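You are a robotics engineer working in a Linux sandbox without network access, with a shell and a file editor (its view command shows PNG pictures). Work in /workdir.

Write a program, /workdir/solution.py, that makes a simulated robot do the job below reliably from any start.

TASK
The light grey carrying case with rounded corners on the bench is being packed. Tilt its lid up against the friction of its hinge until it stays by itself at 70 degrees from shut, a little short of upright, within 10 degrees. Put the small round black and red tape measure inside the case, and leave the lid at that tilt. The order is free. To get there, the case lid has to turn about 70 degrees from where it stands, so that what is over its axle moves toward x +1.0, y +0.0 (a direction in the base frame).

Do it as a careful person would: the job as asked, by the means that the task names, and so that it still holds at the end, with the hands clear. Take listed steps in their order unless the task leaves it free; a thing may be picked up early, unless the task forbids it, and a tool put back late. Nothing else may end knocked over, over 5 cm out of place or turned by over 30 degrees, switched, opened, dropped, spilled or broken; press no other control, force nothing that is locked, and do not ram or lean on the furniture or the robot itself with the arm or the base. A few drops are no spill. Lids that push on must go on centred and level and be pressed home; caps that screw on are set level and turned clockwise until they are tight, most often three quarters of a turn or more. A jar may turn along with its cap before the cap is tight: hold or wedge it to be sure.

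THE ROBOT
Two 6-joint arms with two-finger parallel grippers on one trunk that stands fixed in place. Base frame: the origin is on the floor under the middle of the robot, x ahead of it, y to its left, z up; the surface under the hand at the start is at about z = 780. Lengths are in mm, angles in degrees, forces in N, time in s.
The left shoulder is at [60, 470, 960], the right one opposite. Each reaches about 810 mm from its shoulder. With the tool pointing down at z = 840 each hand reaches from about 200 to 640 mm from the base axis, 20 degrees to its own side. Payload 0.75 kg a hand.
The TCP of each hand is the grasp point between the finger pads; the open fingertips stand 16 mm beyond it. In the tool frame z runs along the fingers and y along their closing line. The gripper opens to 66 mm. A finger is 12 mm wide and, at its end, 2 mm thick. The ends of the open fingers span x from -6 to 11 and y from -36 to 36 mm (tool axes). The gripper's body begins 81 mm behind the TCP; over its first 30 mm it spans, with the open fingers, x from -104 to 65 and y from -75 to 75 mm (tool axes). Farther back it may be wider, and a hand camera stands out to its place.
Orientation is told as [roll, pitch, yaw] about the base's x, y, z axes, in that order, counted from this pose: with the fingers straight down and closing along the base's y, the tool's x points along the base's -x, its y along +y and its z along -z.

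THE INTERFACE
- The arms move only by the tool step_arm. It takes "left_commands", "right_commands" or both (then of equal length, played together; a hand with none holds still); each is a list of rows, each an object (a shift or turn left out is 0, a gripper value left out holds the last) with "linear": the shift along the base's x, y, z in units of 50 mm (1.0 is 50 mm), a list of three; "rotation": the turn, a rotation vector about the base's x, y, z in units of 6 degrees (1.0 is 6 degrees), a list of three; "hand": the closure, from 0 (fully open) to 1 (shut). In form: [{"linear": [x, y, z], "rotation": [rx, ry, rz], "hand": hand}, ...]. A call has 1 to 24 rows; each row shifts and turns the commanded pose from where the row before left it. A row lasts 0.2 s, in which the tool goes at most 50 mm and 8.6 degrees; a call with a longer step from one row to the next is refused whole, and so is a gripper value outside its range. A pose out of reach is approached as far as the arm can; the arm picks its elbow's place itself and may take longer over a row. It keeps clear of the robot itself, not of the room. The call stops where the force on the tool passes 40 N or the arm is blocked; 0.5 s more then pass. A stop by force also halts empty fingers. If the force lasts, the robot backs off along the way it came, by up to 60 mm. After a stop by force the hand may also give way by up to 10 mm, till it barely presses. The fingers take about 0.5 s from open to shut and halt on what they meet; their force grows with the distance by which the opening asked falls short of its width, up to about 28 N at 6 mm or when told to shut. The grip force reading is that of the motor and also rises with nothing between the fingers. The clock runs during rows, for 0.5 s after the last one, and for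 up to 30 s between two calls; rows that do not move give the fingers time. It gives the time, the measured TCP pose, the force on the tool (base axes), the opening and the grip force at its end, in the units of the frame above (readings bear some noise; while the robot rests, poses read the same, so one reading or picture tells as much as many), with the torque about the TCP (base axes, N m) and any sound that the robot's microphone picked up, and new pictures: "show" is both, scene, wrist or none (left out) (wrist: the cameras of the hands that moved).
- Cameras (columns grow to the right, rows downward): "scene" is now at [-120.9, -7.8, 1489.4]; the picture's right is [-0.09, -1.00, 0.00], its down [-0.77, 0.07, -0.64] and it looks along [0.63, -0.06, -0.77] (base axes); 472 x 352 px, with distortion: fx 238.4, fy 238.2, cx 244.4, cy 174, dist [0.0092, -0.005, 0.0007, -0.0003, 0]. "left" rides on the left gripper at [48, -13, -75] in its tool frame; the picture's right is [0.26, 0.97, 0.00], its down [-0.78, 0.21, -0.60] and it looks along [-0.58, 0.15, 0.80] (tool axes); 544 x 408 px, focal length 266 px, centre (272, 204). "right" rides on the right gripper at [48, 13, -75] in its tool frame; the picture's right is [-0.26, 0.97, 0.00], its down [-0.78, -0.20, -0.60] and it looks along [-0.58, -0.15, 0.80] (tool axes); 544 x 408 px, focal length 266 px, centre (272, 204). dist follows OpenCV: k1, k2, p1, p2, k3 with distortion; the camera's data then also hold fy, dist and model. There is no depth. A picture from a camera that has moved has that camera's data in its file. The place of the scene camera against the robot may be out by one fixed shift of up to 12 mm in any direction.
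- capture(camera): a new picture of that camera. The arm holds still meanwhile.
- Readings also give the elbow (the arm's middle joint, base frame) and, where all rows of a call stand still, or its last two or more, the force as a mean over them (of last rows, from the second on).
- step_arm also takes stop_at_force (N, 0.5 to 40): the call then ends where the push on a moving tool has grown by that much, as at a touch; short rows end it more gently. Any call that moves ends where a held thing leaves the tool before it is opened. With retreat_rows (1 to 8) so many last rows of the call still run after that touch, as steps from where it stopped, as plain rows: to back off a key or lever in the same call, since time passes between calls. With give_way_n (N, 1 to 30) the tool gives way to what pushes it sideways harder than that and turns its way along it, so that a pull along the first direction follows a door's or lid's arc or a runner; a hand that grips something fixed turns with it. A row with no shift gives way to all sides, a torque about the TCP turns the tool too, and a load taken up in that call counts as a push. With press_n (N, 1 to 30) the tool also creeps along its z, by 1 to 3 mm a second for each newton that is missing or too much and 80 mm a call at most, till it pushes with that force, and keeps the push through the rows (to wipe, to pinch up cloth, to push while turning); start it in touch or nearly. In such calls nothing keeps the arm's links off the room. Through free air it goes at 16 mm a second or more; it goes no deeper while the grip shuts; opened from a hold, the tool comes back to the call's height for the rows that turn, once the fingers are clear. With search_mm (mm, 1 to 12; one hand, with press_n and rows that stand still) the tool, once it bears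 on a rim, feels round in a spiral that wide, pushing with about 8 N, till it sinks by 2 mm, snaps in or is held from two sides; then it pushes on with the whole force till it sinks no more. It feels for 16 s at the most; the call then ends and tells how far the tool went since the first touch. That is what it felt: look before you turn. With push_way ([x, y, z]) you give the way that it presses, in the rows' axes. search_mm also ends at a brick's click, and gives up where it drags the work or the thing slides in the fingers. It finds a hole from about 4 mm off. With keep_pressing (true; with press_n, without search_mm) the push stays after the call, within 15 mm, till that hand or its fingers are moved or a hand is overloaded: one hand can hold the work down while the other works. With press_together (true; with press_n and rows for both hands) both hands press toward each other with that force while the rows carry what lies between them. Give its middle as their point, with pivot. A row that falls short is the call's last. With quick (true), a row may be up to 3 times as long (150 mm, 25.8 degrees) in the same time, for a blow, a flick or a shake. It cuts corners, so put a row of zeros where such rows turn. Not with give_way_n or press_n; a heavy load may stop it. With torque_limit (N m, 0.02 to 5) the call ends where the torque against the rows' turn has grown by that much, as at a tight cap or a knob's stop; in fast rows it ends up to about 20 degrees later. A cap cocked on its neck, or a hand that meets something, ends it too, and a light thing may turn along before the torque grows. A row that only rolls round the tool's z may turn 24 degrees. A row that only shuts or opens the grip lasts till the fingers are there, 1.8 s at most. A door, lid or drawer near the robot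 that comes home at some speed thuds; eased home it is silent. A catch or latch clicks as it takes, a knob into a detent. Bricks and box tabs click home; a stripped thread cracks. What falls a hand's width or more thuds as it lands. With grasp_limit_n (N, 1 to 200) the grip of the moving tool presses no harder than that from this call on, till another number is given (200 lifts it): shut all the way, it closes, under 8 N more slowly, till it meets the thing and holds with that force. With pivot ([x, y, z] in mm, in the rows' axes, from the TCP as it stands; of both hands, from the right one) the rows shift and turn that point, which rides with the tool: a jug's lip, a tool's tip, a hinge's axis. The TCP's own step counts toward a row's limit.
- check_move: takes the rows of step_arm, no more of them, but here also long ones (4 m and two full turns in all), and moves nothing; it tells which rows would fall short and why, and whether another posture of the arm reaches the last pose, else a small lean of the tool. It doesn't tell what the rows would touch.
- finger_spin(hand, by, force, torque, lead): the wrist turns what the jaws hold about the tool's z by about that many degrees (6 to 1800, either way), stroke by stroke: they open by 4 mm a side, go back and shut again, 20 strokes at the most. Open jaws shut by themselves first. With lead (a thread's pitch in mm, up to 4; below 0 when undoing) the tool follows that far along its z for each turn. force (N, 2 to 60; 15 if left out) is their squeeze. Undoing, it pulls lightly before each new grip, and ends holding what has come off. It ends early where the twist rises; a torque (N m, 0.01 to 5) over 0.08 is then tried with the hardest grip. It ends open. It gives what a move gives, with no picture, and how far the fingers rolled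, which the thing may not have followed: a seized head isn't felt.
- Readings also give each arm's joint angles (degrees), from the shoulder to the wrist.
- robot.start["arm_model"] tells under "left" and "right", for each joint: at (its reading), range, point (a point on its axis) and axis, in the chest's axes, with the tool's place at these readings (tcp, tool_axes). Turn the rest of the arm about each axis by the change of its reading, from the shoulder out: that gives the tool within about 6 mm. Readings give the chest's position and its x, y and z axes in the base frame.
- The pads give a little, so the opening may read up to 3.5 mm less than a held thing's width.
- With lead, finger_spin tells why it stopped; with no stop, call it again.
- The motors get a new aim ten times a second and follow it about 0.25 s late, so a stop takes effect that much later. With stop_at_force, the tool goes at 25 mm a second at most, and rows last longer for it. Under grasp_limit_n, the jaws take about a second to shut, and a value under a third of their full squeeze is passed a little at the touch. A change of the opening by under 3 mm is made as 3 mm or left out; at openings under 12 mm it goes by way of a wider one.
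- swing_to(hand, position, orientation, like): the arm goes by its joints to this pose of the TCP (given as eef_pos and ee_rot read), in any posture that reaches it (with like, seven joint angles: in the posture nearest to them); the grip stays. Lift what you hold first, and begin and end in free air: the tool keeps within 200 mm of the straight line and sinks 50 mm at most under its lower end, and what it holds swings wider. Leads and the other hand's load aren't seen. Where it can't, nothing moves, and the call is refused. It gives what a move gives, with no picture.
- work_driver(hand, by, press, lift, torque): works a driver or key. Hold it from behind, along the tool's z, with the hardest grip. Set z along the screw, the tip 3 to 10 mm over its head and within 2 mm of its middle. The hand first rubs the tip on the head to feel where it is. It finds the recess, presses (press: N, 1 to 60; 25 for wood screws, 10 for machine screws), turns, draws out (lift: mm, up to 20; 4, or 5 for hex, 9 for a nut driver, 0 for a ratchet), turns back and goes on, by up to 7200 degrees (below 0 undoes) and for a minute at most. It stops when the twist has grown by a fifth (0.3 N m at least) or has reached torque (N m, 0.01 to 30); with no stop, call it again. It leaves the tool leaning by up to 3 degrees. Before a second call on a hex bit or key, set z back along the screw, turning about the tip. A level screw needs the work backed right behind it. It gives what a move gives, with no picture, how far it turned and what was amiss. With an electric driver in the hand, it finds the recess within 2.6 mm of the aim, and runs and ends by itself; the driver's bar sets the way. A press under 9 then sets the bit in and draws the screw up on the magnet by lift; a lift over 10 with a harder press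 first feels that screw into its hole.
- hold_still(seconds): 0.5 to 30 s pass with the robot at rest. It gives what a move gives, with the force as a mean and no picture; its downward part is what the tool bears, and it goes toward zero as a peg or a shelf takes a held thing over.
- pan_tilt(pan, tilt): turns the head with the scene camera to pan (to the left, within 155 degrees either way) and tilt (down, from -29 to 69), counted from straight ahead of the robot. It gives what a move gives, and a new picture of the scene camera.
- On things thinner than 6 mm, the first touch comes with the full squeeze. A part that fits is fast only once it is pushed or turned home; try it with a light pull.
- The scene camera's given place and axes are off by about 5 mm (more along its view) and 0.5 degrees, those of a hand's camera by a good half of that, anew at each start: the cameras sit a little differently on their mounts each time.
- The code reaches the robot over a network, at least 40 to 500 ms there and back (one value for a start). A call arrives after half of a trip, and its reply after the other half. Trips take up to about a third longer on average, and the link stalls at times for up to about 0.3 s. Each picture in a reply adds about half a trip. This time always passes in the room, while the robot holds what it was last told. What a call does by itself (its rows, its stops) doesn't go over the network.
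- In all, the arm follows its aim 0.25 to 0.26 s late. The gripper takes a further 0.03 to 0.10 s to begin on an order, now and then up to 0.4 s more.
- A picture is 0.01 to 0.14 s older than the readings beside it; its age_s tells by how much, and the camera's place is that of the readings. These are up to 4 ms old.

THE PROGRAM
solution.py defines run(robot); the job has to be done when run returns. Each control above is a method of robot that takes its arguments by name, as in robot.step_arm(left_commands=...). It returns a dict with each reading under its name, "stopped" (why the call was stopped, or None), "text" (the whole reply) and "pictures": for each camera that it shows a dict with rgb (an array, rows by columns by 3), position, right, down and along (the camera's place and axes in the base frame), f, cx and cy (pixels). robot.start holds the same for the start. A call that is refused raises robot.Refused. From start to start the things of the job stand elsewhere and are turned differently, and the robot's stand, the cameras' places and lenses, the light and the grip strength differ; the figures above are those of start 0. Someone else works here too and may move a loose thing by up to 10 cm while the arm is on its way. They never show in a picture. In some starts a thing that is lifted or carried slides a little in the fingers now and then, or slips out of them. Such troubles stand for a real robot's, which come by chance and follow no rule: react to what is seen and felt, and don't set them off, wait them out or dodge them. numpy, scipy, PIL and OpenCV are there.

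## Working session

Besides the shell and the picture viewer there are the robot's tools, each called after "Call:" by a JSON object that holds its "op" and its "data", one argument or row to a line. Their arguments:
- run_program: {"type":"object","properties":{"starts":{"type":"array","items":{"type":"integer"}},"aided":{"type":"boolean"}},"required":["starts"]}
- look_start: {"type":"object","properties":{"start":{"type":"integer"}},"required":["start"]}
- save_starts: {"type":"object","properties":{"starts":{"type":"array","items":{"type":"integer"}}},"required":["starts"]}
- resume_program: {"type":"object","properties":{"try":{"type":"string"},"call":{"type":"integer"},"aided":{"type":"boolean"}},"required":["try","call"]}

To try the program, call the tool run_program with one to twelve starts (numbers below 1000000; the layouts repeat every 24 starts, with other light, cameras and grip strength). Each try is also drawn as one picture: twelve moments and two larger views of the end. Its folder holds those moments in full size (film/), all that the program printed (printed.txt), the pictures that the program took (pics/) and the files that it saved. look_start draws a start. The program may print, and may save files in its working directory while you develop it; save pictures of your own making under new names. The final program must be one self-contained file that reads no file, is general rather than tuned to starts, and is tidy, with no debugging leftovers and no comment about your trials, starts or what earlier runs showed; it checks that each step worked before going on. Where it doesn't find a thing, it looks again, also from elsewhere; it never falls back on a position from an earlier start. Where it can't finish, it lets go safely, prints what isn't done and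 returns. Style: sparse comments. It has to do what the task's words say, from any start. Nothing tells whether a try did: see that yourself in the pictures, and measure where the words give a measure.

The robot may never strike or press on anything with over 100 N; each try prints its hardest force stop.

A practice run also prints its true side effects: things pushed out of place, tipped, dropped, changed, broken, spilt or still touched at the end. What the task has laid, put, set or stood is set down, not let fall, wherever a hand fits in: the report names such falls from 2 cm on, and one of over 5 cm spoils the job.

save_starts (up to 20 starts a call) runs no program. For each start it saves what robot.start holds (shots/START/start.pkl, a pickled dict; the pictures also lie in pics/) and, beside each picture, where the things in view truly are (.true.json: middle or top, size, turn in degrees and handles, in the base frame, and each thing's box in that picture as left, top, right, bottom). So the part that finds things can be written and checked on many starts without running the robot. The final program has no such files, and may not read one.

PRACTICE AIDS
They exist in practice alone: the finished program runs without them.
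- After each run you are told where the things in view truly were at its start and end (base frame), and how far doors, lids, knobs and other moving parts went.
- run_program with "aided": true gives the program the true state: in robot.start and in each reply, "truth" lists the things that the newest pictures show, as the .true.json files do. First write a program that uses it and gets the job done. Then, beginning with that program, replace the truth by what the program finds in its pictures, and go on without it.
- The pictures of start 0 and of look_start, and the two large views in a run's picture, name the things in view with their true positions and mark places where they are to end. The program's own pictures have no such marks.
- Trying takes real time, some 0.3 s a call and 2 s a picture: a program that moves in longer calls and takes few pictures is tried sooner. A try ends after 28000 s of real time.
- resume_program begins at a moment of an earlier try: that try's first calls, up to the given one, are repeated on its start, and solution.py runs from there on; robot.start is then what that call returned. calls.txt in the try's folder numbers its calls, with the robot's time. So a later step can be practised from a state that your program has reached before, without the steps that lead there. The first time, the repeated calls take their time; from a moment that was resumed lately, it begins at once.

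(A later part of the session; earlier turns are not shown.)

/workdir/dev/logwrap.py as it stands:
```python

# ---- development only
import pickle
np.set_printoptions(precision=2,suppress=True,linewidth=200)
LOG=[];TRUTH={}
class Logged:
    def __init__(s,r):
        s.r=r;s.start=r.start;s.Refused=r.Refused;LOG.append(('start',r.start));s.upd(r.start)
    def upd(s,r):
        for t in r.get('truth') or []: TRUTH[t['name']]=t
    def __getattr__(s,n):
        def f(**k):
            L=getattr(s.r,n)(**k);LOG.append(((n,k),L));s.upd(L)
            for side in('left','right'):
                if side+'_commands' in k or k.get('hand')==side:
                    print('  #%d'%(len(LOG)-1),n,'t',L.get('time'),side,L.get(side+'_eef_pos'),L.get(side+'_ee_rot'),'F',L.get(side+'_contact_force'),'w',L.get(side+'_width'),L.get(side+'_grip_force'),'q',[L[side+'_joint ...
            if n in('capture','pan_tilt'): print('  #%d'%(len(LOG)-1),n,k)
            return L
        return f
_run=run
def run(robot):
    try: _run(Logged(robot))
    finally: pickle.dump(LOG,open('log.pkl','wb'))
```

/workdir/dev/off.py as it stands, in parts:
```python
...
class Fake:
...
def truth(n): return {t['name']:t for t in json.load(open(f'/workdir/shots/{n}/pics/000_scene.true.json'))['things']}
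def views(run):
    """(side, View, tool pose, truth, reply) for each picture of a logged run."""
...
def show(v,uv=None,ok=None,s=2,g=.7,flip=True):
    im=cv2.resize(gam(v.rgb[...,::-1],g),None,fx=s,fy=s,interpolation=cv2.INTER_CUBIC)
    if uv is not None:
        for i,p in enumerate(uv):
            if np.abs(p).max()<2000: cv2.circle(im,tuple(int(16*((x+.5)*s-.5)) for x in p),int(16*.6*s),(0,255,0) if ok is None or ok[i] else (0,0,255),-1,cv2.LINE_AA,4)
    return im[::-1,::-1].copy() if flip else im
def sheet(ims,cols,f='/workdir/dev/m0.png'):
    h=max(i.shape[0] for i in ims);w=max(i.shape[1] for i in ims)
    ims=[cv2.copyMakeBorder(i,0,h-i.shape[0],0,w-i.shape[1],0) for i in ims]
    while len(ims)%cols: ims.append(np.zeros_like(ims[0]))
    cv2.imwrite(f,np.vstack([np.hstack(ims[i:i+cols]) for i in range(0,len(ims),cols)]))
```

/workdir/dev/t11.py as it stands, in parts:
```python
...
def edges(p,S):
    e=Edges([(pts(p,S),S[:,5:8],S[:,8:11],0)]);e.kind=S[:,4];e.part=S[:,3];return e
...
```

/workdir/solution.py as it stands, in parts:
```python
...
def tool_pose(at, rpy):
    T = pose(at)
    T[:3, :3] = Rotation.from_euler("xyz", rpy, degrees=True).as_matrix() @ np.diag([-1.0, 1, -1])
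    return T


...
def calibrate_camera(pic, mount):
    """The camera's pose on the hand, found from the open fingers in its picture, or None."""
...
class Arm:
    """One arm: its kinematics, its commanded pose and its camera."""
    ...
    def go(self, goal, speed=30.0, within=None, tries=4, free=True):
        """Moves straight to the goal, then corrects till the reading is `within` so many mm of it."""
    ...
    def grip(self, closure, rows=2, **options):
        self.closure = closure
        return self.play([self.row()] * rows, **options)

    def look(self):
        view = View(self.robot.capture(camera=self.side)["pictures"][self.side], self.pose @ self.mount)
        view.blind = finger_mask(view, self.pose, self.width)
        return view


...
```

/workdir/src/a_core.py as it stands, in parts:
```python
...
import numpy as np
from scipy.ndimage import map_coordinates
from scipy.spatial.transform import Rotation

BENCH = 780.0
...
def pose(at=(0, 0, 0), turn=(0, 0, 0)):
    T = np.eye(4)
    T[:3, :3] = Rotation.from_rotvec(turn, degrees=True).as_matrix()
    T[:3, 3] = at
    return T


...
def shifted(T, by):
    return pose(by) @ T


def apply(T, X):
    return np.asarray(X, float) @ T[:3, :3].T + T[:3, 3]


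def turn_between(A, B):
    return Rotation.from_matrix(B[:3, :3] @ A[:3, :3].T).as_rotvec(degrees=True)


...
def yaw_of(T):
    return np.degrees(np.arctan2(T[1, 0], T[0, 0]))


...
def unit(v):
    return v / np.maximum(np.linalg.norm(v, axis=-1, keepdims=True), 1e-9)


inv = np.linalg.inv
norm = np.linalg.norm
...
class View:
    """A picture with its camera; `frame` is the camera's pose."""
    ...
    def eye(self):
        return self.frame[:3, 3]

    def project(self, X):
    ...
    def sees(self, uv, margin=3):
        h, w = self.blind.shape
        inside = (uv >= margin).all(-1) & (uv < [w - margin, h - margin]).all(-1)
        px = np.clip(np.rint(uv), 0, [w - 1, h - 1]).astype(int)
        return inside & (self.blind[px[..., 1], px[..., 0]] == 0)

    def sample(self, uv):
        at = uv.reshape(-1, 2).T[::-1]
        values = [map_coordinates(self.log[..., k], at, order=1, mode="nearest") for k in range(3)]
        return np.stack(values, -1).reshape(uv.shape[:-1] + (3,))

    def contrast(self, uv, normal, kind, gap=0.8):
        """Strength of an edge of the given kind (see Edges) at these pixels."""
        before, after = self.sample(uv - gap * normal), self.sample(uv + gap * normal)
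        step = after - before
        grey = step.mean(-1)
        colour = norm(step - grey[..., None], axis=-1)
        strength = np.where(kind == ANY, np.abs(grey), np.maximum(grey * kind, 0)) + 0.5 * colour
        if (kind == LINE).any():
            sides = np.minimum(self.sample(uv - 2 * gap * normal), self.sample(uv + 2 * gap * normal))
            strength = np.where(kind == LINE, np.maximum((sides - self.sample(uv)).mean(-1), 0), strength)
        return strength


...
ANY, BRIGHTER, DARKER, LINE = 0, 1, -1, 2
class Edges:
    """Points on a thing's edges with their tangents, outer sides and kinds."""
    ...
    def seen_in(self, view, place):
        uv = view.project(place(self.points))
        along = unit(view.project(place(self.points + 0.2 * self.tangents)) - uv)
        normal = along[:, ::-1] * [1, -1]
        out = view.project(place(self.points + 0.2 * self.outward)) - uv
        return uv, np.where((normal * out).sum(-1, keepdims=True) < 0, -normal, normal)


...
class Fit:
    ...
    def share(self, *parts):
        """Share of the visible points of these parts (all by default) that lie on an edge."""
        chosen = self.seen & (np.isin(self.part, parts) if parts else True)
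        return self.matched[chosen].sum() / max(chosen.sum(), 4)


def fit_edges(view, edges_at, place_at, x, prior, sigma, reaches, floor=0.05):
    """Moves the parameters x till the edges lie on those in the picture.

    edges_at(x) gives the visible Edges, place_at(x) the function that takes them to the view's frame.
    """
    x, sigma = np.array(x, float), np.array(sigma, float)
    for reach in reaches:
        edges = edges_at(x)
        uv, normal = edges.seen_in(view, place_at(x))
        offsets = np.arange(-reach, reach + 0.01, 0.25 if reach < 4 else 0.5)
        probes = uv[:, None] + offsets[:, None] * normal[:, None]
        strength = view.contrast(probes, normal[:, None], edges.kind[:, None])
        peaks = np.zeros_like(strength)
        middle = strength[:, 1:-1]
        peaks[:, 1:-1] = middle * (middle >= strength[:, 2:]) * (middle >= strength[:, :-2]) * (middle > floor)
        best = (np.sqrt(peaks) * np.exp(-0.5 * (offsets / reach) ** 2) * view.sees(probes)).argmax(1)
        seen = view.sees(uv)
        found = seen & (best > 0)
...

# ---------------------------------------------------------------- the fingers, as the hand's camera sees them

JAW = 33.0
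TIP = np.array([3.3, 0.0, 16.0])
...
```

View /workdir/dev/m1.png

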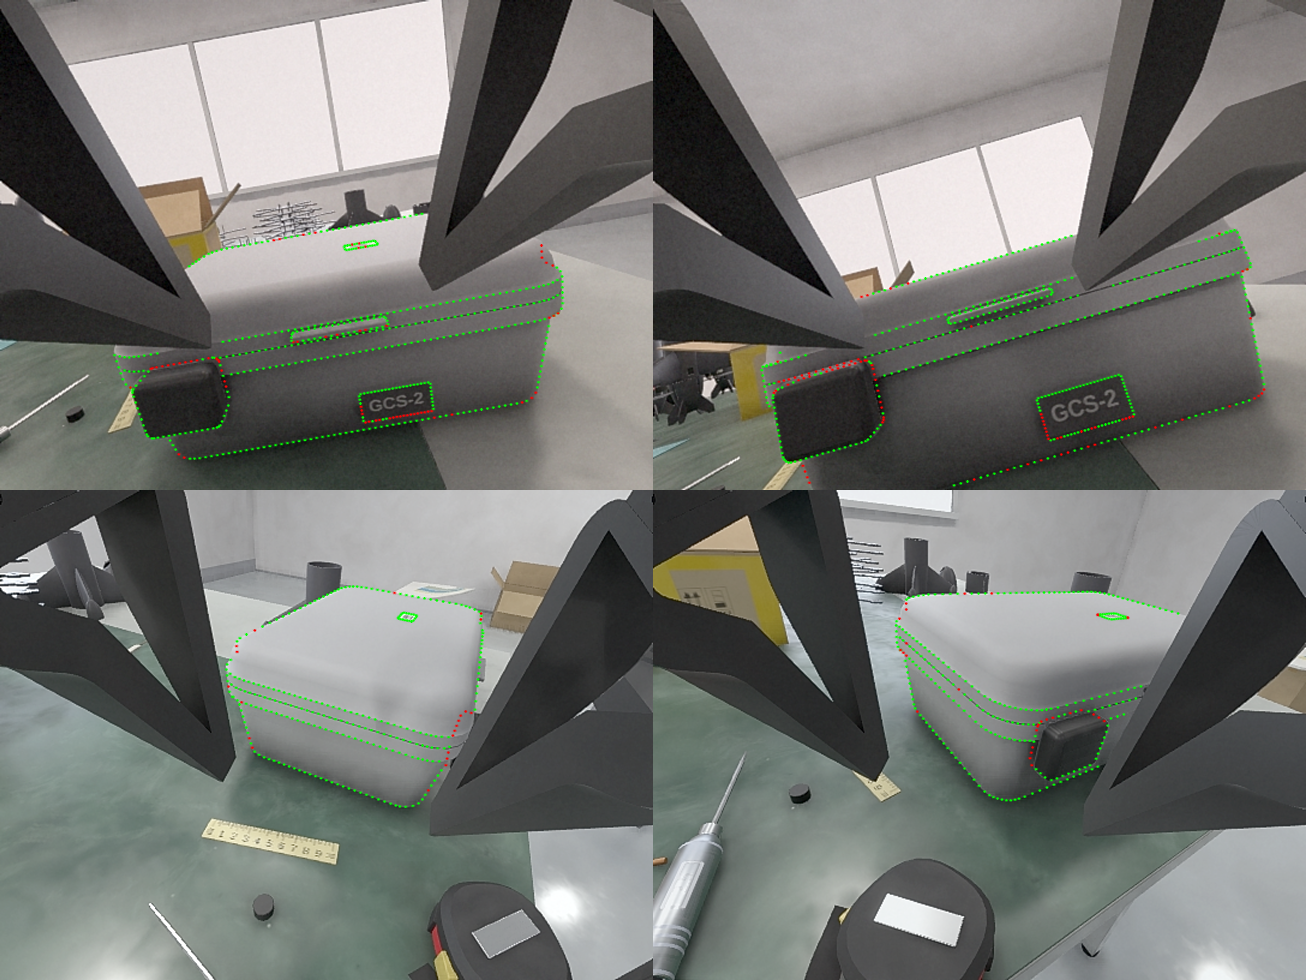

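```bash
cd /workdir; python3 - <<'EOF'
s=open('src/a_core.py').read()
s=s.replace("from scipy.ndimage import map_coordinates\n","")
a=s.index("        at = uv.reshape(-1, 2).T[::-1]");b=s.index("    def contrast")
s=s[:a]+'''        count = uv.size // 2
        grid = np.resize(uv.astype(np.float32), (count // 1024 + 1, 1024, 2))
        values = cv2.remap(self.log, grid, None, cv2.INTER_LINEAR, borderMode=cv2.BORDER_REPLICATE)
        return values.reshape(-1, 3)[:count].reshape(uv.shape[:-1] + (3,))

'''+s[b:]
s=s.replace('''

# ---------------------------------------------------------------- the fingers''','''

def grid_of(*axes):
    return np.stack(np.meshgrid(*axes, indexing="ij"), -1).reshape(-1, len(axes))


def edge_scores(view, edges, T, shifts, gap):
    """How well the edges match the picture at the pose T moved by each of the shifts."""
    normal = edges.seen_in(view, lambda X: apply(T, X))[1]
    uv = view.project(apply(T, edges.points) + shifts[:, None])
    return (np.sqrt(np.minimum(view.contrast(uv, normal, edges.kind, gap), 0.6)) * view.sees(uv)).mean(1)


def best_apart(points, scores, apart, count):
    """Indices of the best scores whose points lie apart from each other."""
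    scores, chosen = np.array(scores, float), []
    while len(chosen) < count and np.isfinite(scores).any():
        chosen.append(scores.argmax())
        scores[norm(points - points[chosen[-1]], axis=1) < apart] = -np.inf
    return chosen


def refine(view, edges_from, guess, anchor, spread, sigma):
    """A thing's pose within `spread` mm of the guess, and the fit. edges_from(eye) gives its Edges."""
    def frame(x):
        return shifted(guess, x[:3]) @ pose(anchor) @ pose(turn=x[3:]) @ pose(-anchor)

    def edges_at(x):
        return edges_from(apply(inv(frame(x)), view.eye))

    def place_at(x):
        T = frame(x)
        return lambda X: apply(T, X)

    sight = apply(guess, anchor) - view.eye
    pixel = norm(sight) / view.f[0]
    step = max(spread / 9, pixel)
    across = unit(np.cross(sight, [0, 0, 1]))
    axes = np.array([across, np.cross(unit(sight), across), unit(sight)])
    side = np.arange(-spread, spread + 0.1, step)
    shifts = grid_of(side, side, np.linspace(-spread, spread, 5)) @ axes
    scores = edge_scores(view, edges_at(np.zeros(6)), guess, shifts, max(0.7 * step / pixel, 1.5))
    fits = [fit_edges(view, edges_at, place_at, np.r_[shifts[k], 0, 0, 0], np.zeros(6), sigma, (7, 5, 4, 3, 2, 1.5, 1.5))
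            for k in best_apart(shifts @ axes[:2].T, scores, 2.5 * step, 3)]
    fit = max(fits, key=lambda f: f.matched.sum())
    return frame(fit.x), fit


# ---------------------------------------------------------------- the fingers''')
open('src/a_core.py','w').write(s)
EOF
cat > src/b_case.py <<'EOF'
# ---------------------------------------------------------------- the case (its origin is under its middle, x to the hinge)

CASE_HALF, RIM = np.array([112.0, 161.4]), 88.0
HINGE = np.array([CASE_HALF[0], 0, RIM])


def rounded(half, radius, z):
    """A rounded rectangle at the height z."""
    t = np.radians(np.add.outer([0, 90, 180, 270], np.linspace(0, 90, 5))).ravel()
    corners = np.repeat([[1, 1], [-1, 1], [-1, -1], [1, -1]], 5, 0) * (np.array(half) - radius)
    return np.c_[corners + radius * np.c_[np.cos(t), np.sin(t)], np.full(20, z)]


def shell(*levels):
    """The case's outline, set in by so much at each height."""
    return np.concatenate([rounded(CASE_HALF - inset, 33 - 0.6 * inset, z) for inset, z in levels])


def on_front(y, z, half, radius, *xs):
    return np.concatenate([rounded(half, radius, x)[:, [2, 0, 1]] + [0, y, z] for x in xs])


BODY, BODY_BAND = shell((5, 75), (15, 1.5)), shell((0, 75), (0, RIM))
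LID, LID_BAND = shell((6, 98.6), (10.5, 120.5), (21, 124.4)), shell((0, RIM), (0, 98.6))
LIP = on_front(0, 94.8, (31, 2), 1.9, -112, -118)
LATCH = on_front(107.5, 66.7, (24, 18.8), 4.5, -105.3, -126.3)
BADGE = on_front(-30.7, 25.9, (25.4, 11.7), 0.1, -103.7)
STICKER = rounded((8.8, 14.5), 0.1, 124.4) + [-20.5, -31, 0]


def lid_frame(angle):
    return pose(HINGE) @ pose(turn=(0, angle, 0)) @ pose(-HINGE)


def case_edges(eye, angle=0.0):
    """The edges seen from `eye` with the lid at this angle."""
    ahead = unit([0, 0, RIM] - eye)
    across = unit(np.cross(ahead, [0.01, 0, 1]))
    spacing = norm([0, 0, RIM] - eye) / 70
    parts = []

    def flat(X):
        return (X - eye) @ np.c_[across, np.cross(ahead, across)] / np.maximum((X - eye) @ ahead, 5)[:, None]

    def hull(X):
        return X[cv2.convexHull(flat(X).astype(np.float32), returnPoints=False)[:, 0]]

    def add(corners, kind, hidden_by, up=None):
        """A closed line; with `up`, a line round the case of which only the near side shows."""
        sides = np.roll(corners, -1, 0) - corners
        ends = np.cumsum(norm(sides, axis=1))
        along = np.arange(0.01, ends[-1], min(spacing, ends[-1] / 24))
        k = np.searchsorted(ends, along)
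        tangents = unit(sides[k])
        points = corners[k] + sides[k] - (ends[k] - along)[:, None] * tangents
        if up is None:
            outward, keep = unit(np.cross(tangents, points - eye)), np.ones(len(k), bool)
            outward *= np.sign((outward * (points - corners.mean(0))).sum(1, keepdims=True))
        else:
            outward = np.tile(up, (len(k), 1))
            keep = (np.cross(tangents, up) * unit(eye - points)).sum(1) > 0.25
        for cover in hidden_by:
            rim = flat(hull(cover))
            inward = unit(np.roll(rim, -1, 0) - rim)[:, ::-1] * [-1, 1]
            keep &= (((flat(points)[:, None] - rim) * inward).sum(-1) < -0.004).any(1)
        parts.append((points[keep], tangents[keep], outward[keep], kind))

    turn, up = lid_frame(angle), np.array([0, 0, 1.0])
    lid, lid_band = apply(turn, LID), apply(turn, LID_BAND)
    add(hull(LATCH), BRIGHTER, [] if eye[0] < -130 else [BODY_BAND, BODY])
    add(hull(BODY), ANY, [BODY_BAND, LATCH])
    add(hull(lid), ANY, [lid_band, BODY_BAND])
    add(hull(BODY_BAND), ANY, [BODY, lid, lid_band, LATCH])
    add(hull(lid_band), ANY, [BODY_BAND, lid, LATCH])
    add(shell((0, 75)), DARKER, [LATCH], up)
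    parts[-1] = parts[-1][:3] + (BRIGHTER,)
    if eye[0] < -150:
        add(hull(BADGE), BRIGHTER, [BODY_BAND])
    if angle == 0:
        add(shell((0, RIM)), LINE, [LATCH, LIP], up)
        add(shell((0, 98.6)), BRIGHTER, [LATCH, LIP], up)
        add(hull(LIP), ANY, [LATCH] if eye[0] < -130 else [LID_BAND])
        if eye[2] > 170:
            add(hull(STICKER), DARKER, [])
    return Edges(parts)


def refine_case(view, guess, angle=0.0, spread=10.0, tilt=2.0):
    return refine(view, lambda eye: case_edges(eye, angle), guess, np.array([-80.0, 0, RIM]), spread,
                  [30, 30, 12, tilt, tilt, 5])


def find_case(view, angle=0.0):
    """The case's pose anywhere on the bench ahead, and the fit."""
    places = grid_of(np.arange(380, 720, 7.0), np.arange(-380, 260, 7.0), [BENCH])
    middle = places.mean(0)
    guesses, scores = [], []
    for yaw in range(-30, 31, 6):
        T = pose(middle, (0, 0, yaw))
        score = edge_scores(view, case_edges(apply(inv(T), view.eye), angle), T, places - middle, 1.8)
        for k in best_apart(places, score, 30, 3):
            guesses.append(pose(places[k], (0, 0, yaw)))
            scores.append(score[k])
    best = best_apart(np.array([T[:3, 3] for T in guesses]), scores, 10, 3)
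    return max((refine_case(view, guesses[k], angle, 14, 0.7) for k in best), key=lambda found: found[1].matched.sum())


EOF
sed -i 's/    add(shell((0, 75)), DARKER, \[LATCH\], up)/    add(shell((0, 75)), BRIGHTER, [LATCH], up)/; /parts\[-1\] = parts/d' src/b_case.py
cat > dev/t13.py <<'EOF'
exec(open('/workdir/dev/off.py').read())
import time
ims=[]
for n in range(40):
    v=View(Fake(n).start['pictures']['scene']);t=time.time();T,fit=find_case(v);tr=truth(n).get('case lid')
    print(n,T[:3,3]-[*tr['centre'][:2],780] if tr else T[:3,3],'yaw %.1f share %.2f n %d t %.1f'%(yaw_of(T),fit.share(),fit.matched.sum(),time.time()-t))
    c=v.project(T[:3,3]+[0,0,60]).astype(int)*3;im=show(v,fit.uv,fit.matched,3,flip=False);ims.append(im[max(c[1]-120,0):c[1]+120,max(c[0]-190,0):c[0]+190])
sheet(ims[:24],5)
EOF
python3 dev/t13.py
```

```text
0 [26.8  1.8 -5.5] yaw 0.4 share 0.79 n 165 t 3.1
1 [13.6 -3.7 -5.6] yaw -0.8 share 0.69 n 143 t 2.9
2 [ 3.   1.5 -6.5] yaw -0.0 share 0.69 n 142 t 3.0
3 [ 8.2 -4.9 -7.8] yaw -0.6 share 0.70 n 146 t 3.1
4 [ 14.   -2.8 -13.7] yaw -0.2 share 0.72 n 144 t 2.9
5 [ 11.2  -2.9 -12.4] yaw -0.2 share 0.72 n 144 t 2.8
6 [ 9.6 -2.9 -3.6] yaw -1.0 share 0.59 n 125 t 2.8
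7 [13.8  9.7 -5.1] yaw 0.2 share 0.78 n 157 t 2.8
8 [15.9  0.1  0.8] yaw -0.2 share 0.77 n 164 t 2.9
9 [ 15.8  -3.5 -10.9] yaw -0.8 share 0.70 n 142 t 2.9
10 [ 8.4 -2.9 -5.6] yaw -0.0 share 0.74 n 150 t 2.8
11 [ 7.  -4.1 -7.8] yaw -1.0 share 0.58 n 119 t 2.9
12 [17.7 -3.2 -4.3] yaw -0.3 share 0.73 n 147 t 2.9
13 [ 17.1   5.2 -11. ] yaw -1.0 share 0.77 n 153 t 3.0
14 [11.1 -3.8 -9.4] yaw -0.7 share 0.79 n 154 t 3.2
15 [15.1 -6.5 -5.6] yaw -0.0 share 0.69 n 139 t 3.0
16 [14.3  9.9 -6.5] yaw -1.0 share 0.68 n 141 t 3.0
17 [  7.9  -1.3 -12.4] yaw -0.2 share 0.69 n 137 t 3.2
18 [16.5 -3.7 -8.5] yaw -0.7 share 0.74 n 151 t 3.0
19 [  6.7  -4.1 -15.8] yaw -0.8 share 0.68 n 136 t 3.0
20 [14.1  3.7  5. ] yaw -0.8 share 0.77 n 157 t 2.9
21 [13.8  5.5 -9.6] yaw -0.1 share 0.68 n 136 t 2.9
22 [10.9  5.5 -9. ] yaw -0.3 share 0.73 n 154 t 3.1
23 [18.5  5.6 -9.5] yaw 0.8 share 0.73 n 148 t 3.2
24 [ 10.   -8.6 -16.7] yaw -1.2 share 0.70 n 144 t 3.1
25 [ 11.4   0.2 -14.4] yaw -0.3 share 0.71 n 144 t 3.0
26 [15.2  1.7 -1.6] yaw -0.9 share 0.77 n 155 t 3.0
27 [  7.   -1.6 -15. ] yaw -0.4 share 0.68 n 136 t 3.0
28 [ 14.4  -5.3 -14.2] yaw -0.7 share 0.65 n 129 t 2.9
29 [ 19.8  -9.4 -10.3] yaw 0.5 share 0.72 n 150 t 2.9
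30 [ 21.1 -15.2  -3. ] yaw -1.0 share 0.64 n 133 t 3.0
31 [ 26.3   0.7 -11.3] yaw -0.6 share 0.74 n 150 t 3.0
32 [ 5.9 -8.3 -7.6] yaw -0.9 share 0.68 n 139 t 3.1
33 [19.6 -4.3 -6. ] yaw -0.2 share 0.73 n 148 t 3.0
34 [ 7.8 -3.1 -7. ] yaw -0.9 share 0.74 n 157 t 3.1
35 [24.6 -0.9  2.7] yaw -0.2 share 0.67 n 136 t 3.1
36 [ 15.1 -12.9 -14.4] yaw -1.1 share 0.74 n 150 t 2.8
37 [ 20.8  -8.9 -21.5] yaw -0.7 share 0.72 n 143 t 3.3
38 [10.   1.1 -9.6] yaw 0.0 share 0.73 n 150 t 2.8
39 [ 17.2 -10.3 -10.5] yaw -0.5 share 0.72 n 151 t 2.9
```

View /workdir/dev/m0.png

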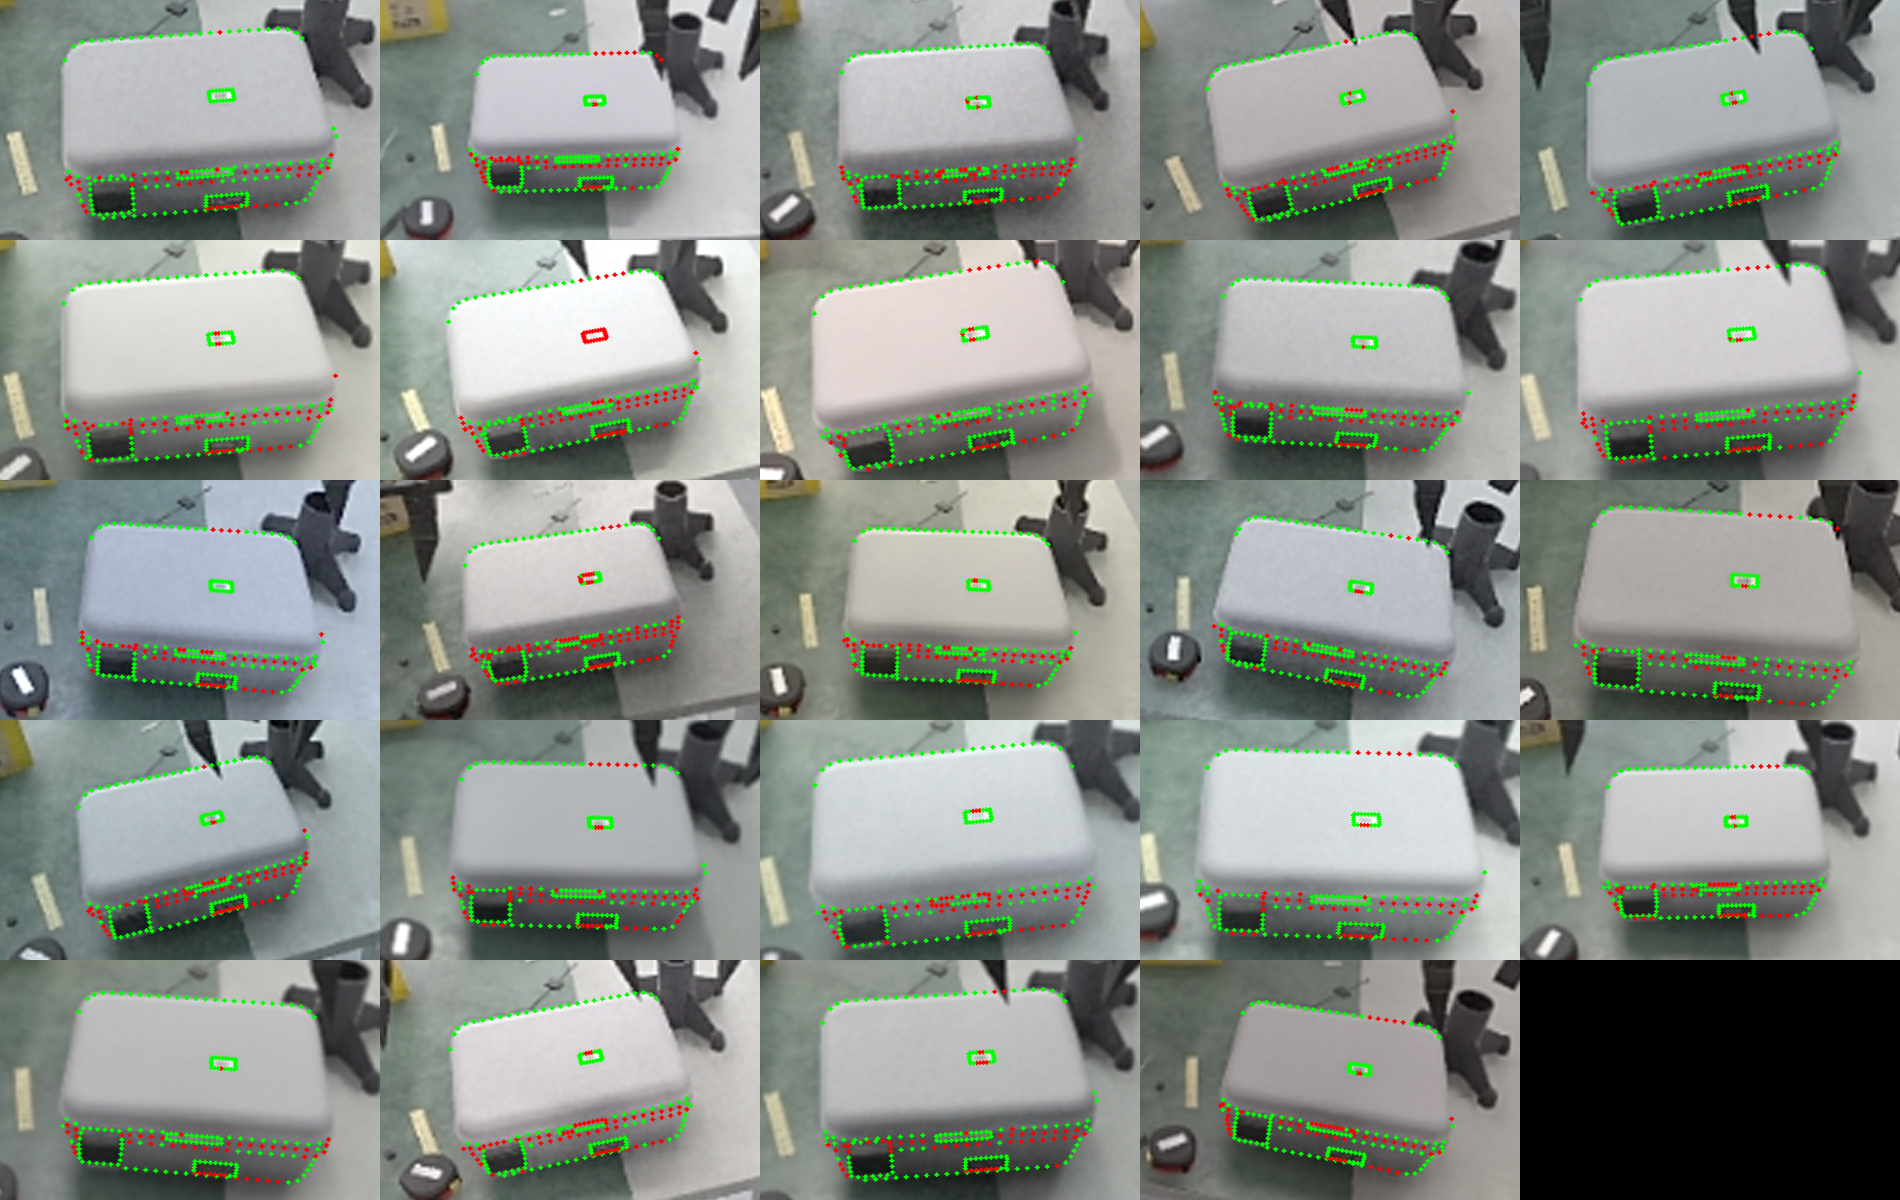

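```bash
cd /workdir; python3 - <<'EOF'
s=open('src/b_case.py').read()
s=s.replace("keep &= (((flat(points)[:, None] - rim) * inward).sum(-1) < -0.004).any(1)","keep &= (((flat(points)[:, None] - rim) * inward).sum(-1) < -0.0002).any(1)")
open('src/b_case.py','w').write(s)
s=open('dev/t13.py').read()
s=s.replace("ims=[]","ims=[];E=[]").replace("    print(n,","    E.append(np.r_[T[:3,3]-[*tr['centre'][:2],780],yaw_of(T),fit.share()]);0 and print(n,").replace("ims[:24]","ims[:10]")+"print(np.mean(E,0),np.std(E,0),np.min(E,0),np.max(E,0))\n"
open('dev/t13.py','w').write(s)
EOF
python3 dev/t13.py
cat > dev/t14.py <<'EOF'
exec(open('/workdir/dev/off.py').read())
import time
V=[x[1] for x in views('008_start0') if x[4]>0 and x[0]!='scene']
for v in V:
    out=[]
    for d in ((0,0,0),(15,12,-5),(-12,-15,8)):
        t=time.time();T,fit=refine_case(v,pose(np.add((492,-90,780),d)),0,28);out.append('%s %s %.2f'%(apply(T,[-112,0,88])-[380,-90,868],turn_between(np.eye(4),T),fit.share()))
    print(*out,sep=' | ')
print(time.time()-t)
EOF
python3 dev/t14.py
```

```text
[14.7 -2.1 -9.1 -0.5  0.7] [5.8 5.7 5.6 0.4 0. ] [  4.2 -15.3 -23.4  -1.4   0.6] [28.1 10.8  4.6  0.4  0.8]
[-3.2 15.9 -3.7] [2.3 0.8 2.8] 0.81 | [-3.2 15.9 -3.7] [2.3 0.8 2.8] 0.81 | [-3.2 15.9 -3.7] [2.3 0.8 2.8] 0.80
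[ 0.8  7.1 -5.8] [0.6 1.  1.9] 0.77 | [ 0.7  7.1 -5.8] [0.6 1.  1.9] 0.77 | [ 0.7  7.1 -5.8] [0.6 1.  1.9] 0.77
[1.5 9.7 2.9] [ 1.  -0.7  1.5] 0.90 | [1.5 9.7 2.9] [ 1.  -0.8  1.5] 0.90 | [1.5 9.6 3. ] [ 1.  -0.7  1.5] 0.90
[ 2.2  0.1 -6.9] [-0.7  1.4  1.3] 0.84 | [ 2.2  0.2 -6.9] [-0.7  1.4  1.2] 0.84 | [ 2.4  0.4 -7. ] [-0.8  1.4  1. ] 0.84
[ 1.1 -0.  -7.5] [-1.1  1.1  0.7] 0.75 | [ -3.4 -14.1  -5.5] [-1.  -0.5  0.6] 0.56 | [ 1.3  1.2 -7.6] [-1.1  1.1  0.4] 0.74
[ 8.9 -6.7 -6.4] [-1.5 -0.8 -0.2] 0.61 | [ 30.9  -6.8 -10.9] [-1.3  0.4 -1. ] 0.43 | [ 1.4 -2.3 -4.9] [-1.5 -0.3  0. ] 0.75
[21.1 12.1 -9.3] [-2.  -2.1 -3.3] 0.41 | [ 5.1 -6.4 -7.4] [-2.1  2.6 -0.3] 0.84 | [ 17.   -2.1 -14.4] [0.4 1.  2.7] 0.36
[12.5  1.7 -9.6] [-0.9  0.8 -0.1] 0.32 | [ 3.  -4.2 -5.1] [-2.1  2.2 -2.1] 0.66 | [15.7 -1.8 -9.4] [ 0.1 -0.2 -0.5] 0.26
[25.2  9.7 -5.2] [-1.2 -0.9 -2.1] 0.35 | [ 47.7  -5.2 -30.7] [-1.1  1.6 -0.1] 0.27 | [15.2  7.4 -3.3] [-1.1 -2.  -2.8] 0.42
[ 2.5 -4.3 -7.3] [-1.6  2.   0.2] 0.87 | [ 30.8 -10.4 -36.3] [-1.9 -0.7 -1.1] 0.46 | [ 2.5 -4.2 -7.3] [-1.6  1.9  0.1] 0.87
[ 6.5 -0.2 -3.2] [-1.1  0.3 -1.2] 0.58 | [ 5.3 -4.9 -2.7] [-1.4  1.2  0. ] 0.68 | [  5.3 -13.   -2.4] [-1.4  1.1 -0.4] 0.64
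[19.2 16.6 -6. ] [-1.3 -2.9 -2. ] 0.41 | [ 4.2 -5.7 -5.7] [-2.   2.2 -0.1] 0.82 | [ 14.  -15.   -5.2] [-1.6 -1.2 -1.6] 0.44
[ 17.3   5.6 -16.5] [ 2.1 -0.3  1.7] 0.83 | [ 17.3   5.6 -16.6] [ 2.1 -0.4  1.8] 0.82 | [ 17.2   5.6 -16.4] [ 2.1 -0.3  1.8] 0.83
[  6.3  -5.6 -13.6] [1.7 0.7 1. ] 0.89 | [  6.3  -5.7 -13.6] [1.7 0.7 1. ] 0.88 | [  6.3  -5.7 -13.6] [1.7 0.7 1. ] 0.88
[12.4 -2.5 -8.3] [ 1.1 -0.1  1. ] 0.88 | [12.4 -2.5 -8.3] [ 1.1 -0.1  1. ] 0.88 | [12.4 -2.5 -8.3] [ 1.1 -0.1  1. ] 0.88
[14.3  5.9 -6.6] [ 1.2 -0.7  1.7] 0.81 | [14.4  5.8 -6.6] [ 1.2 -0.7  1.7] 0.81 | [ 5.4  5.4 -3.5] [ 0.7 -1.3  0.7] 0.50
0.4053363800048828
```

View /workdir/dev/m0.png

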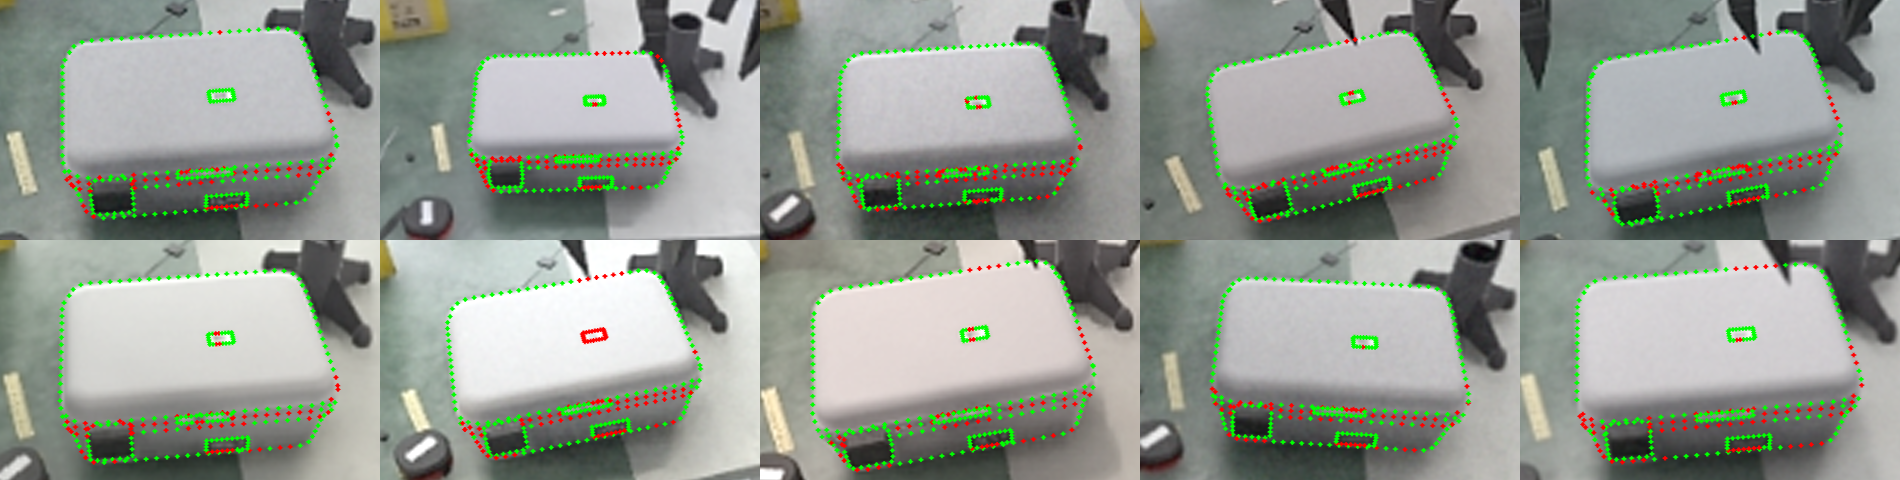

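```bash
cd /workdir; python3 - <<'EOF'
s=open('src/b_case.py').read()
s=s.replace("np.array([112.0, 161.4])","np.array([110.3, 159.0])").replace("33 - 0.6 * inset","32.5 - 0.6 * inset")
a=s.index("BODY, BODY_BAND =");b=s.index("def lid_frame")
s=s[:a]+'''BODY, BODY_BAND = shell((4.8, 75.3), (14.6, 3.2)), shell((0, 75.3), (0, RIM))
LID, LID_BAND = shell((6, 98.4), (10.3, 120), (20.5, 123.9)), shell((0, RIM), (0, 98.4))
LIP = on_front(0, 94.7, (30.4, 2), 1.9, -110.3, -116.2)
LATCH = on_front(105.9, 67, (23.6, 18.5), 4.4, -103.7, -124.4)
BADGE = on_front(-30.2, 26.8, (25, 11.5), 0.1, -102.1)
STICKER = rounded((8.7, 14.3), 0.1, 123.9) + [-20.2, -30.5, 0]


'''+s[b:]
s=s.replace("shell((0, 75))","shell((0, 75.3))").replace("shell((0, 98.6))","shell((0, 98.4))")
s=s.replace('''    return refine(view, lambda eye: case_edges(eye, angle), guess, np.array([-80.0, 0, RIM]), spread,
                  [30, 30, 12, tilt, tilt, 5])''','''    for within in (spread, 12) if spread > 12 else (spread,):
        guess, fit = refine(view, lambda eye: case_edges(eye, angle), guess, np.array([-80.0, 0, RIM]), within,
                            [30, 30, 12, tilt, tilt, 5])
    return guess, fit''').replace("angle, 14, 0.7","angle, 12, 0.7")
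open('src/b_case.py','w').write(s)
s=open('src/a_core.py').read()
s=s.replace("sigma, (7, 5, 4, 3, 2, 1.5, 1.5))","sigma, reaches)").replace("    fits = [fit_edges","    reaches = [max(mm / pixel, 1.5) for mm in (7, 7, 5, 4, 3, 2, 1.5, 1, 0)]\n    fits = [fit_edges")
s=s.replace("np.arange(-reach, reach + 0.01, 0.25 if reach < 4 else 0.5)","np.linspace(-reach, reach, 31)")
open('src/a_core.py','w').write(s)
EOF
sed -i 's/\[-112,0,88\])-\[380,-90,868\]/[-110.3,0,88])-[383.2,-90,868]/; s/(492,-90,780)/(493.5,-90,780)/' dev/t14.py; python3 dev/t14.py; python3 dev/t13.py
```

```text
[-8.1 14.5  0.6] [2.3 0.7 2.8] 0.82 | [-8.1 14.5  0.5] [2.3 0.7 2.9] 0.82 | [-8.2 14.4  0.6] [2.3 0.7 2.9] 0.82
[-4.8  6.6 -2.7] [0.8 1.  2.1] 0.82 | [-4.7  6.6 -2.7] [0.8 1.  2.1] 0.81 | [-4.7  6.5 -2.8] [0.7 1.  2.1] 0.82
[-3.9  6.6  5.2] [ 1.  -0.7  1.5] 0.90 | [-3.9  6.6  5.1] [ 1.  -0.7  1.5] 0.90 | [-3.9  6.7  5.1] [ 1.  -0.7  1.5] 0.90
[-3.9  0.1 -5.3] [-0.7  1.4  1.3] 0.88 | [-4.   0.  -5.2] [-0.7  1.4  1.3] 0.87 | [-4.   0.  -5.2] [-0.7  1.4  1.3] 0.88
[-4.4 -3.  -6.6] [-1.2  1.1  0.5] 0.83 | [-4.4 -3.  -6.7] [-1.2  1.1  0.5] 0.83 | [-4.5 -3.  -6.6] [-1.2  1.1  0.5] 0.83
[-0.2 -3.  -5.2] [-1.3  1.7  1. ] 0.79 | [-0.4  0.7 -5.2] [-1.5  1.6  0.2] 0.76 | [-4.8 -1.6 -4.2] [-1.5 -0.3  0.1] 0.77
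[-0.8 -6.5 -7.1] [-2.1  2.8 -0.2] 0.88 | [  4.5  -5.  -11.9] [-0.2 -0.4  1.7] 0.40 | [-0.8 -6.6 -7.1] [-2.1  2.8 -0.1] 0.89
[12.3 -0.4 -4.7] [-1.3 -2.  -4.1] 0.46 | [-0.7 -6.1 -5.1] [-1.9  2.2  0. ] 0.77 | [14.3 -3.  -4.5] [-1.2 -2.6 -4.4] 0.43
[18.8 11.3 -7.5] [ -2.8 -13.2  -4.4] 0.37 | [20.3 -6.3 -3. ] [-1.  -7.5 -3.9] 0.38 | [ 7.5  0.7 -4. ] [-1.3 -2.2 -2.7] 0.47
[-2.9 -6.  -7.2] [-1.6  1.6  0.5] 0.92 | [-2.8 -6.  -7.2] [-1.6  1.7  0.5] 0.92 | [-2.9 -6.  -7.2] [-1.6  1.7  0.5] 0.92
[ 0.1 -3.8 -2.6] [-1.4  1.6  0.3] 0.68 | [ 0.1 -3.8 -2.6] [-1.4  1.5  0.3] 0.69 | [ 0.1 -3.8 -2.6] [-1.4  1.6  0.3] 0.68
[-1.1 -5.8 -5.7] [-1.9  2.4 -0. ] 0.83 | [-1.1 -5.9 -5.7] [-1.9  2.4 -0. ] 0.83 | [-1.2 -5.7 -5.7] [-2.   2.3 -0.1] 0.83
[ 12.6  10.  -12.9] [ 2.2 -0.4  1.8] 0.83 | [ 12.7  10.1 -12.9] [ 2.2 -0.4  1.8] 0.83 | [ 12.7  10.  -13. ] [ 2.2 -0.4  1.8] 0.82
[  3.6  -0.1 -11.3] [1.8 0.7 1. ] 0.91 | [  3.6  -0.1 -11.3] [1.8 0.7 1. ] 0.91 | [  3.6  -0.2 -11.3] [1.8 0.7 1.1] 0.92
[ 7.3  1.6 -6.6] [ 1.1 -0.1  0.9] 0.89 | [ 7.2  1.6 -6.6] [ 1.1 -0.1  0.9] 0.89 | [ 7.3  1.5 -6.6] [ 1.1 -0.1  1. ] 0.89
[ 9.3  7.9 -3.2] [ 1.3 -0.7  1.7] 0.84 | [ 9.3  7.8 -3.1] [ 1.3 -0.6  1.8] 0.82 | [ 9.3  7.8 -3.1] [ 1.3 -0.6  1.7] 0.83
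1.0676825046539307
[ 6.2 -1.3 -0.5 -0.5  0.7] [5.7 5.6 5.6 0.4 0. ] [ -3.8 -14.5 -14.5  -1.4   0.6] [20.1 12.  13.5  0.4  0.8]
```

```bash
cd /workdir; cat > dev/e7.py <<'EOF'
HOOK=np.array([-1.4,0,16])
def tr():
    l=TRUTH['case lid'];c=TRUTH.get('grey carrying case',{});print('   TRUE lid',l['now'],l['pivot'],c.get('yaw'),c.get('tilt'))
def run(robot):
    a=Arm(robot,'right');l=Arm(robot,'left')
    a.mount=calibrate_camera(robot.start['pictures']['right'],a.mount)
    l.mount=calibrate_camera(robot.start['pictures']['left'],l.mount)
    case,fit=find_case(View(robot.start['pictures']['scene']));print(case[:3,3],fit.share())
    def at(th,r,h,p,yaw=12):
        level=pose(apply(case,[-110,0,RIM]),(0,0,yaw_of(case)))@pose((110,0,-RIM))
        return level@tool_pose(apply(lid_frame(th),HINGE+[-r,0,h]),(0,p,yaw))@pose(-HOOK)
    def see(spread):
        nonlocal case
        case,fit=refine_case(a.look(),case,0,spread);print('case',case[:3,3],turn_between(np.eye(4),case),round(fit.share(),2),'tip',apply(inv(case)@a.pose,HOOK))
    a.go(at(0,310,70,-40));see(30)
    a.go(at(0,275,-6,-60));see(12)
    a.go(at(0,240,-6,-60),speed=15,within=1.5);see(6)
    a.go(at(0,232,-6,-60),speed=6,within=1.5);see(4)
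    a.grip(.92,3)
    for th,r,h,p in ((0,220,-6,-60),(3,217,-6,-62),(7,214,-6,-70),(12,210,-6,-78),(20,205,-6,-78),(30,200,-6,-75),(45,200,-6,-70),(58,200,-6,-66),(66,200,-6,-64),(73,200,-6,-62)):
        g=at(th,r,h,p);a.go(g,speed=4 if th<15 else 10,free=False);a.look();print(th,'miss',a.pose[:3,3]-g[:3,3]);tr()
    robot.capture(camera='scene')
    a.go(at(58,225,-20,-62),speed=10);a.grip(0);a.look();tr()
    a.go(tool_pose((330,-150,1080),(0,-30,15)));a.look();tr()
    a.go(tool_pose((300,-400,1150),(0,0,15)))
    robot.capture(camera='scene');tr()
    for g in (tool_pose((330,200,1050),(0,0,-45)),tool_pose((380,100,1000),(0,-10,-50)),tool_pose((440,10,960),(0,-15,-50)),tool_pose((450,-10,900),(0,-15,-50))):
        l.go(g);l.look()
    robot.capture(camera='scene');tr()
    l.go(tool_pose((380,100,1000),(0,-10,-50)))
EOF
cat src/[a-y]_*.py dev/e7.py dev/logwrap.py > solution.py
```

```text
(no output)
```

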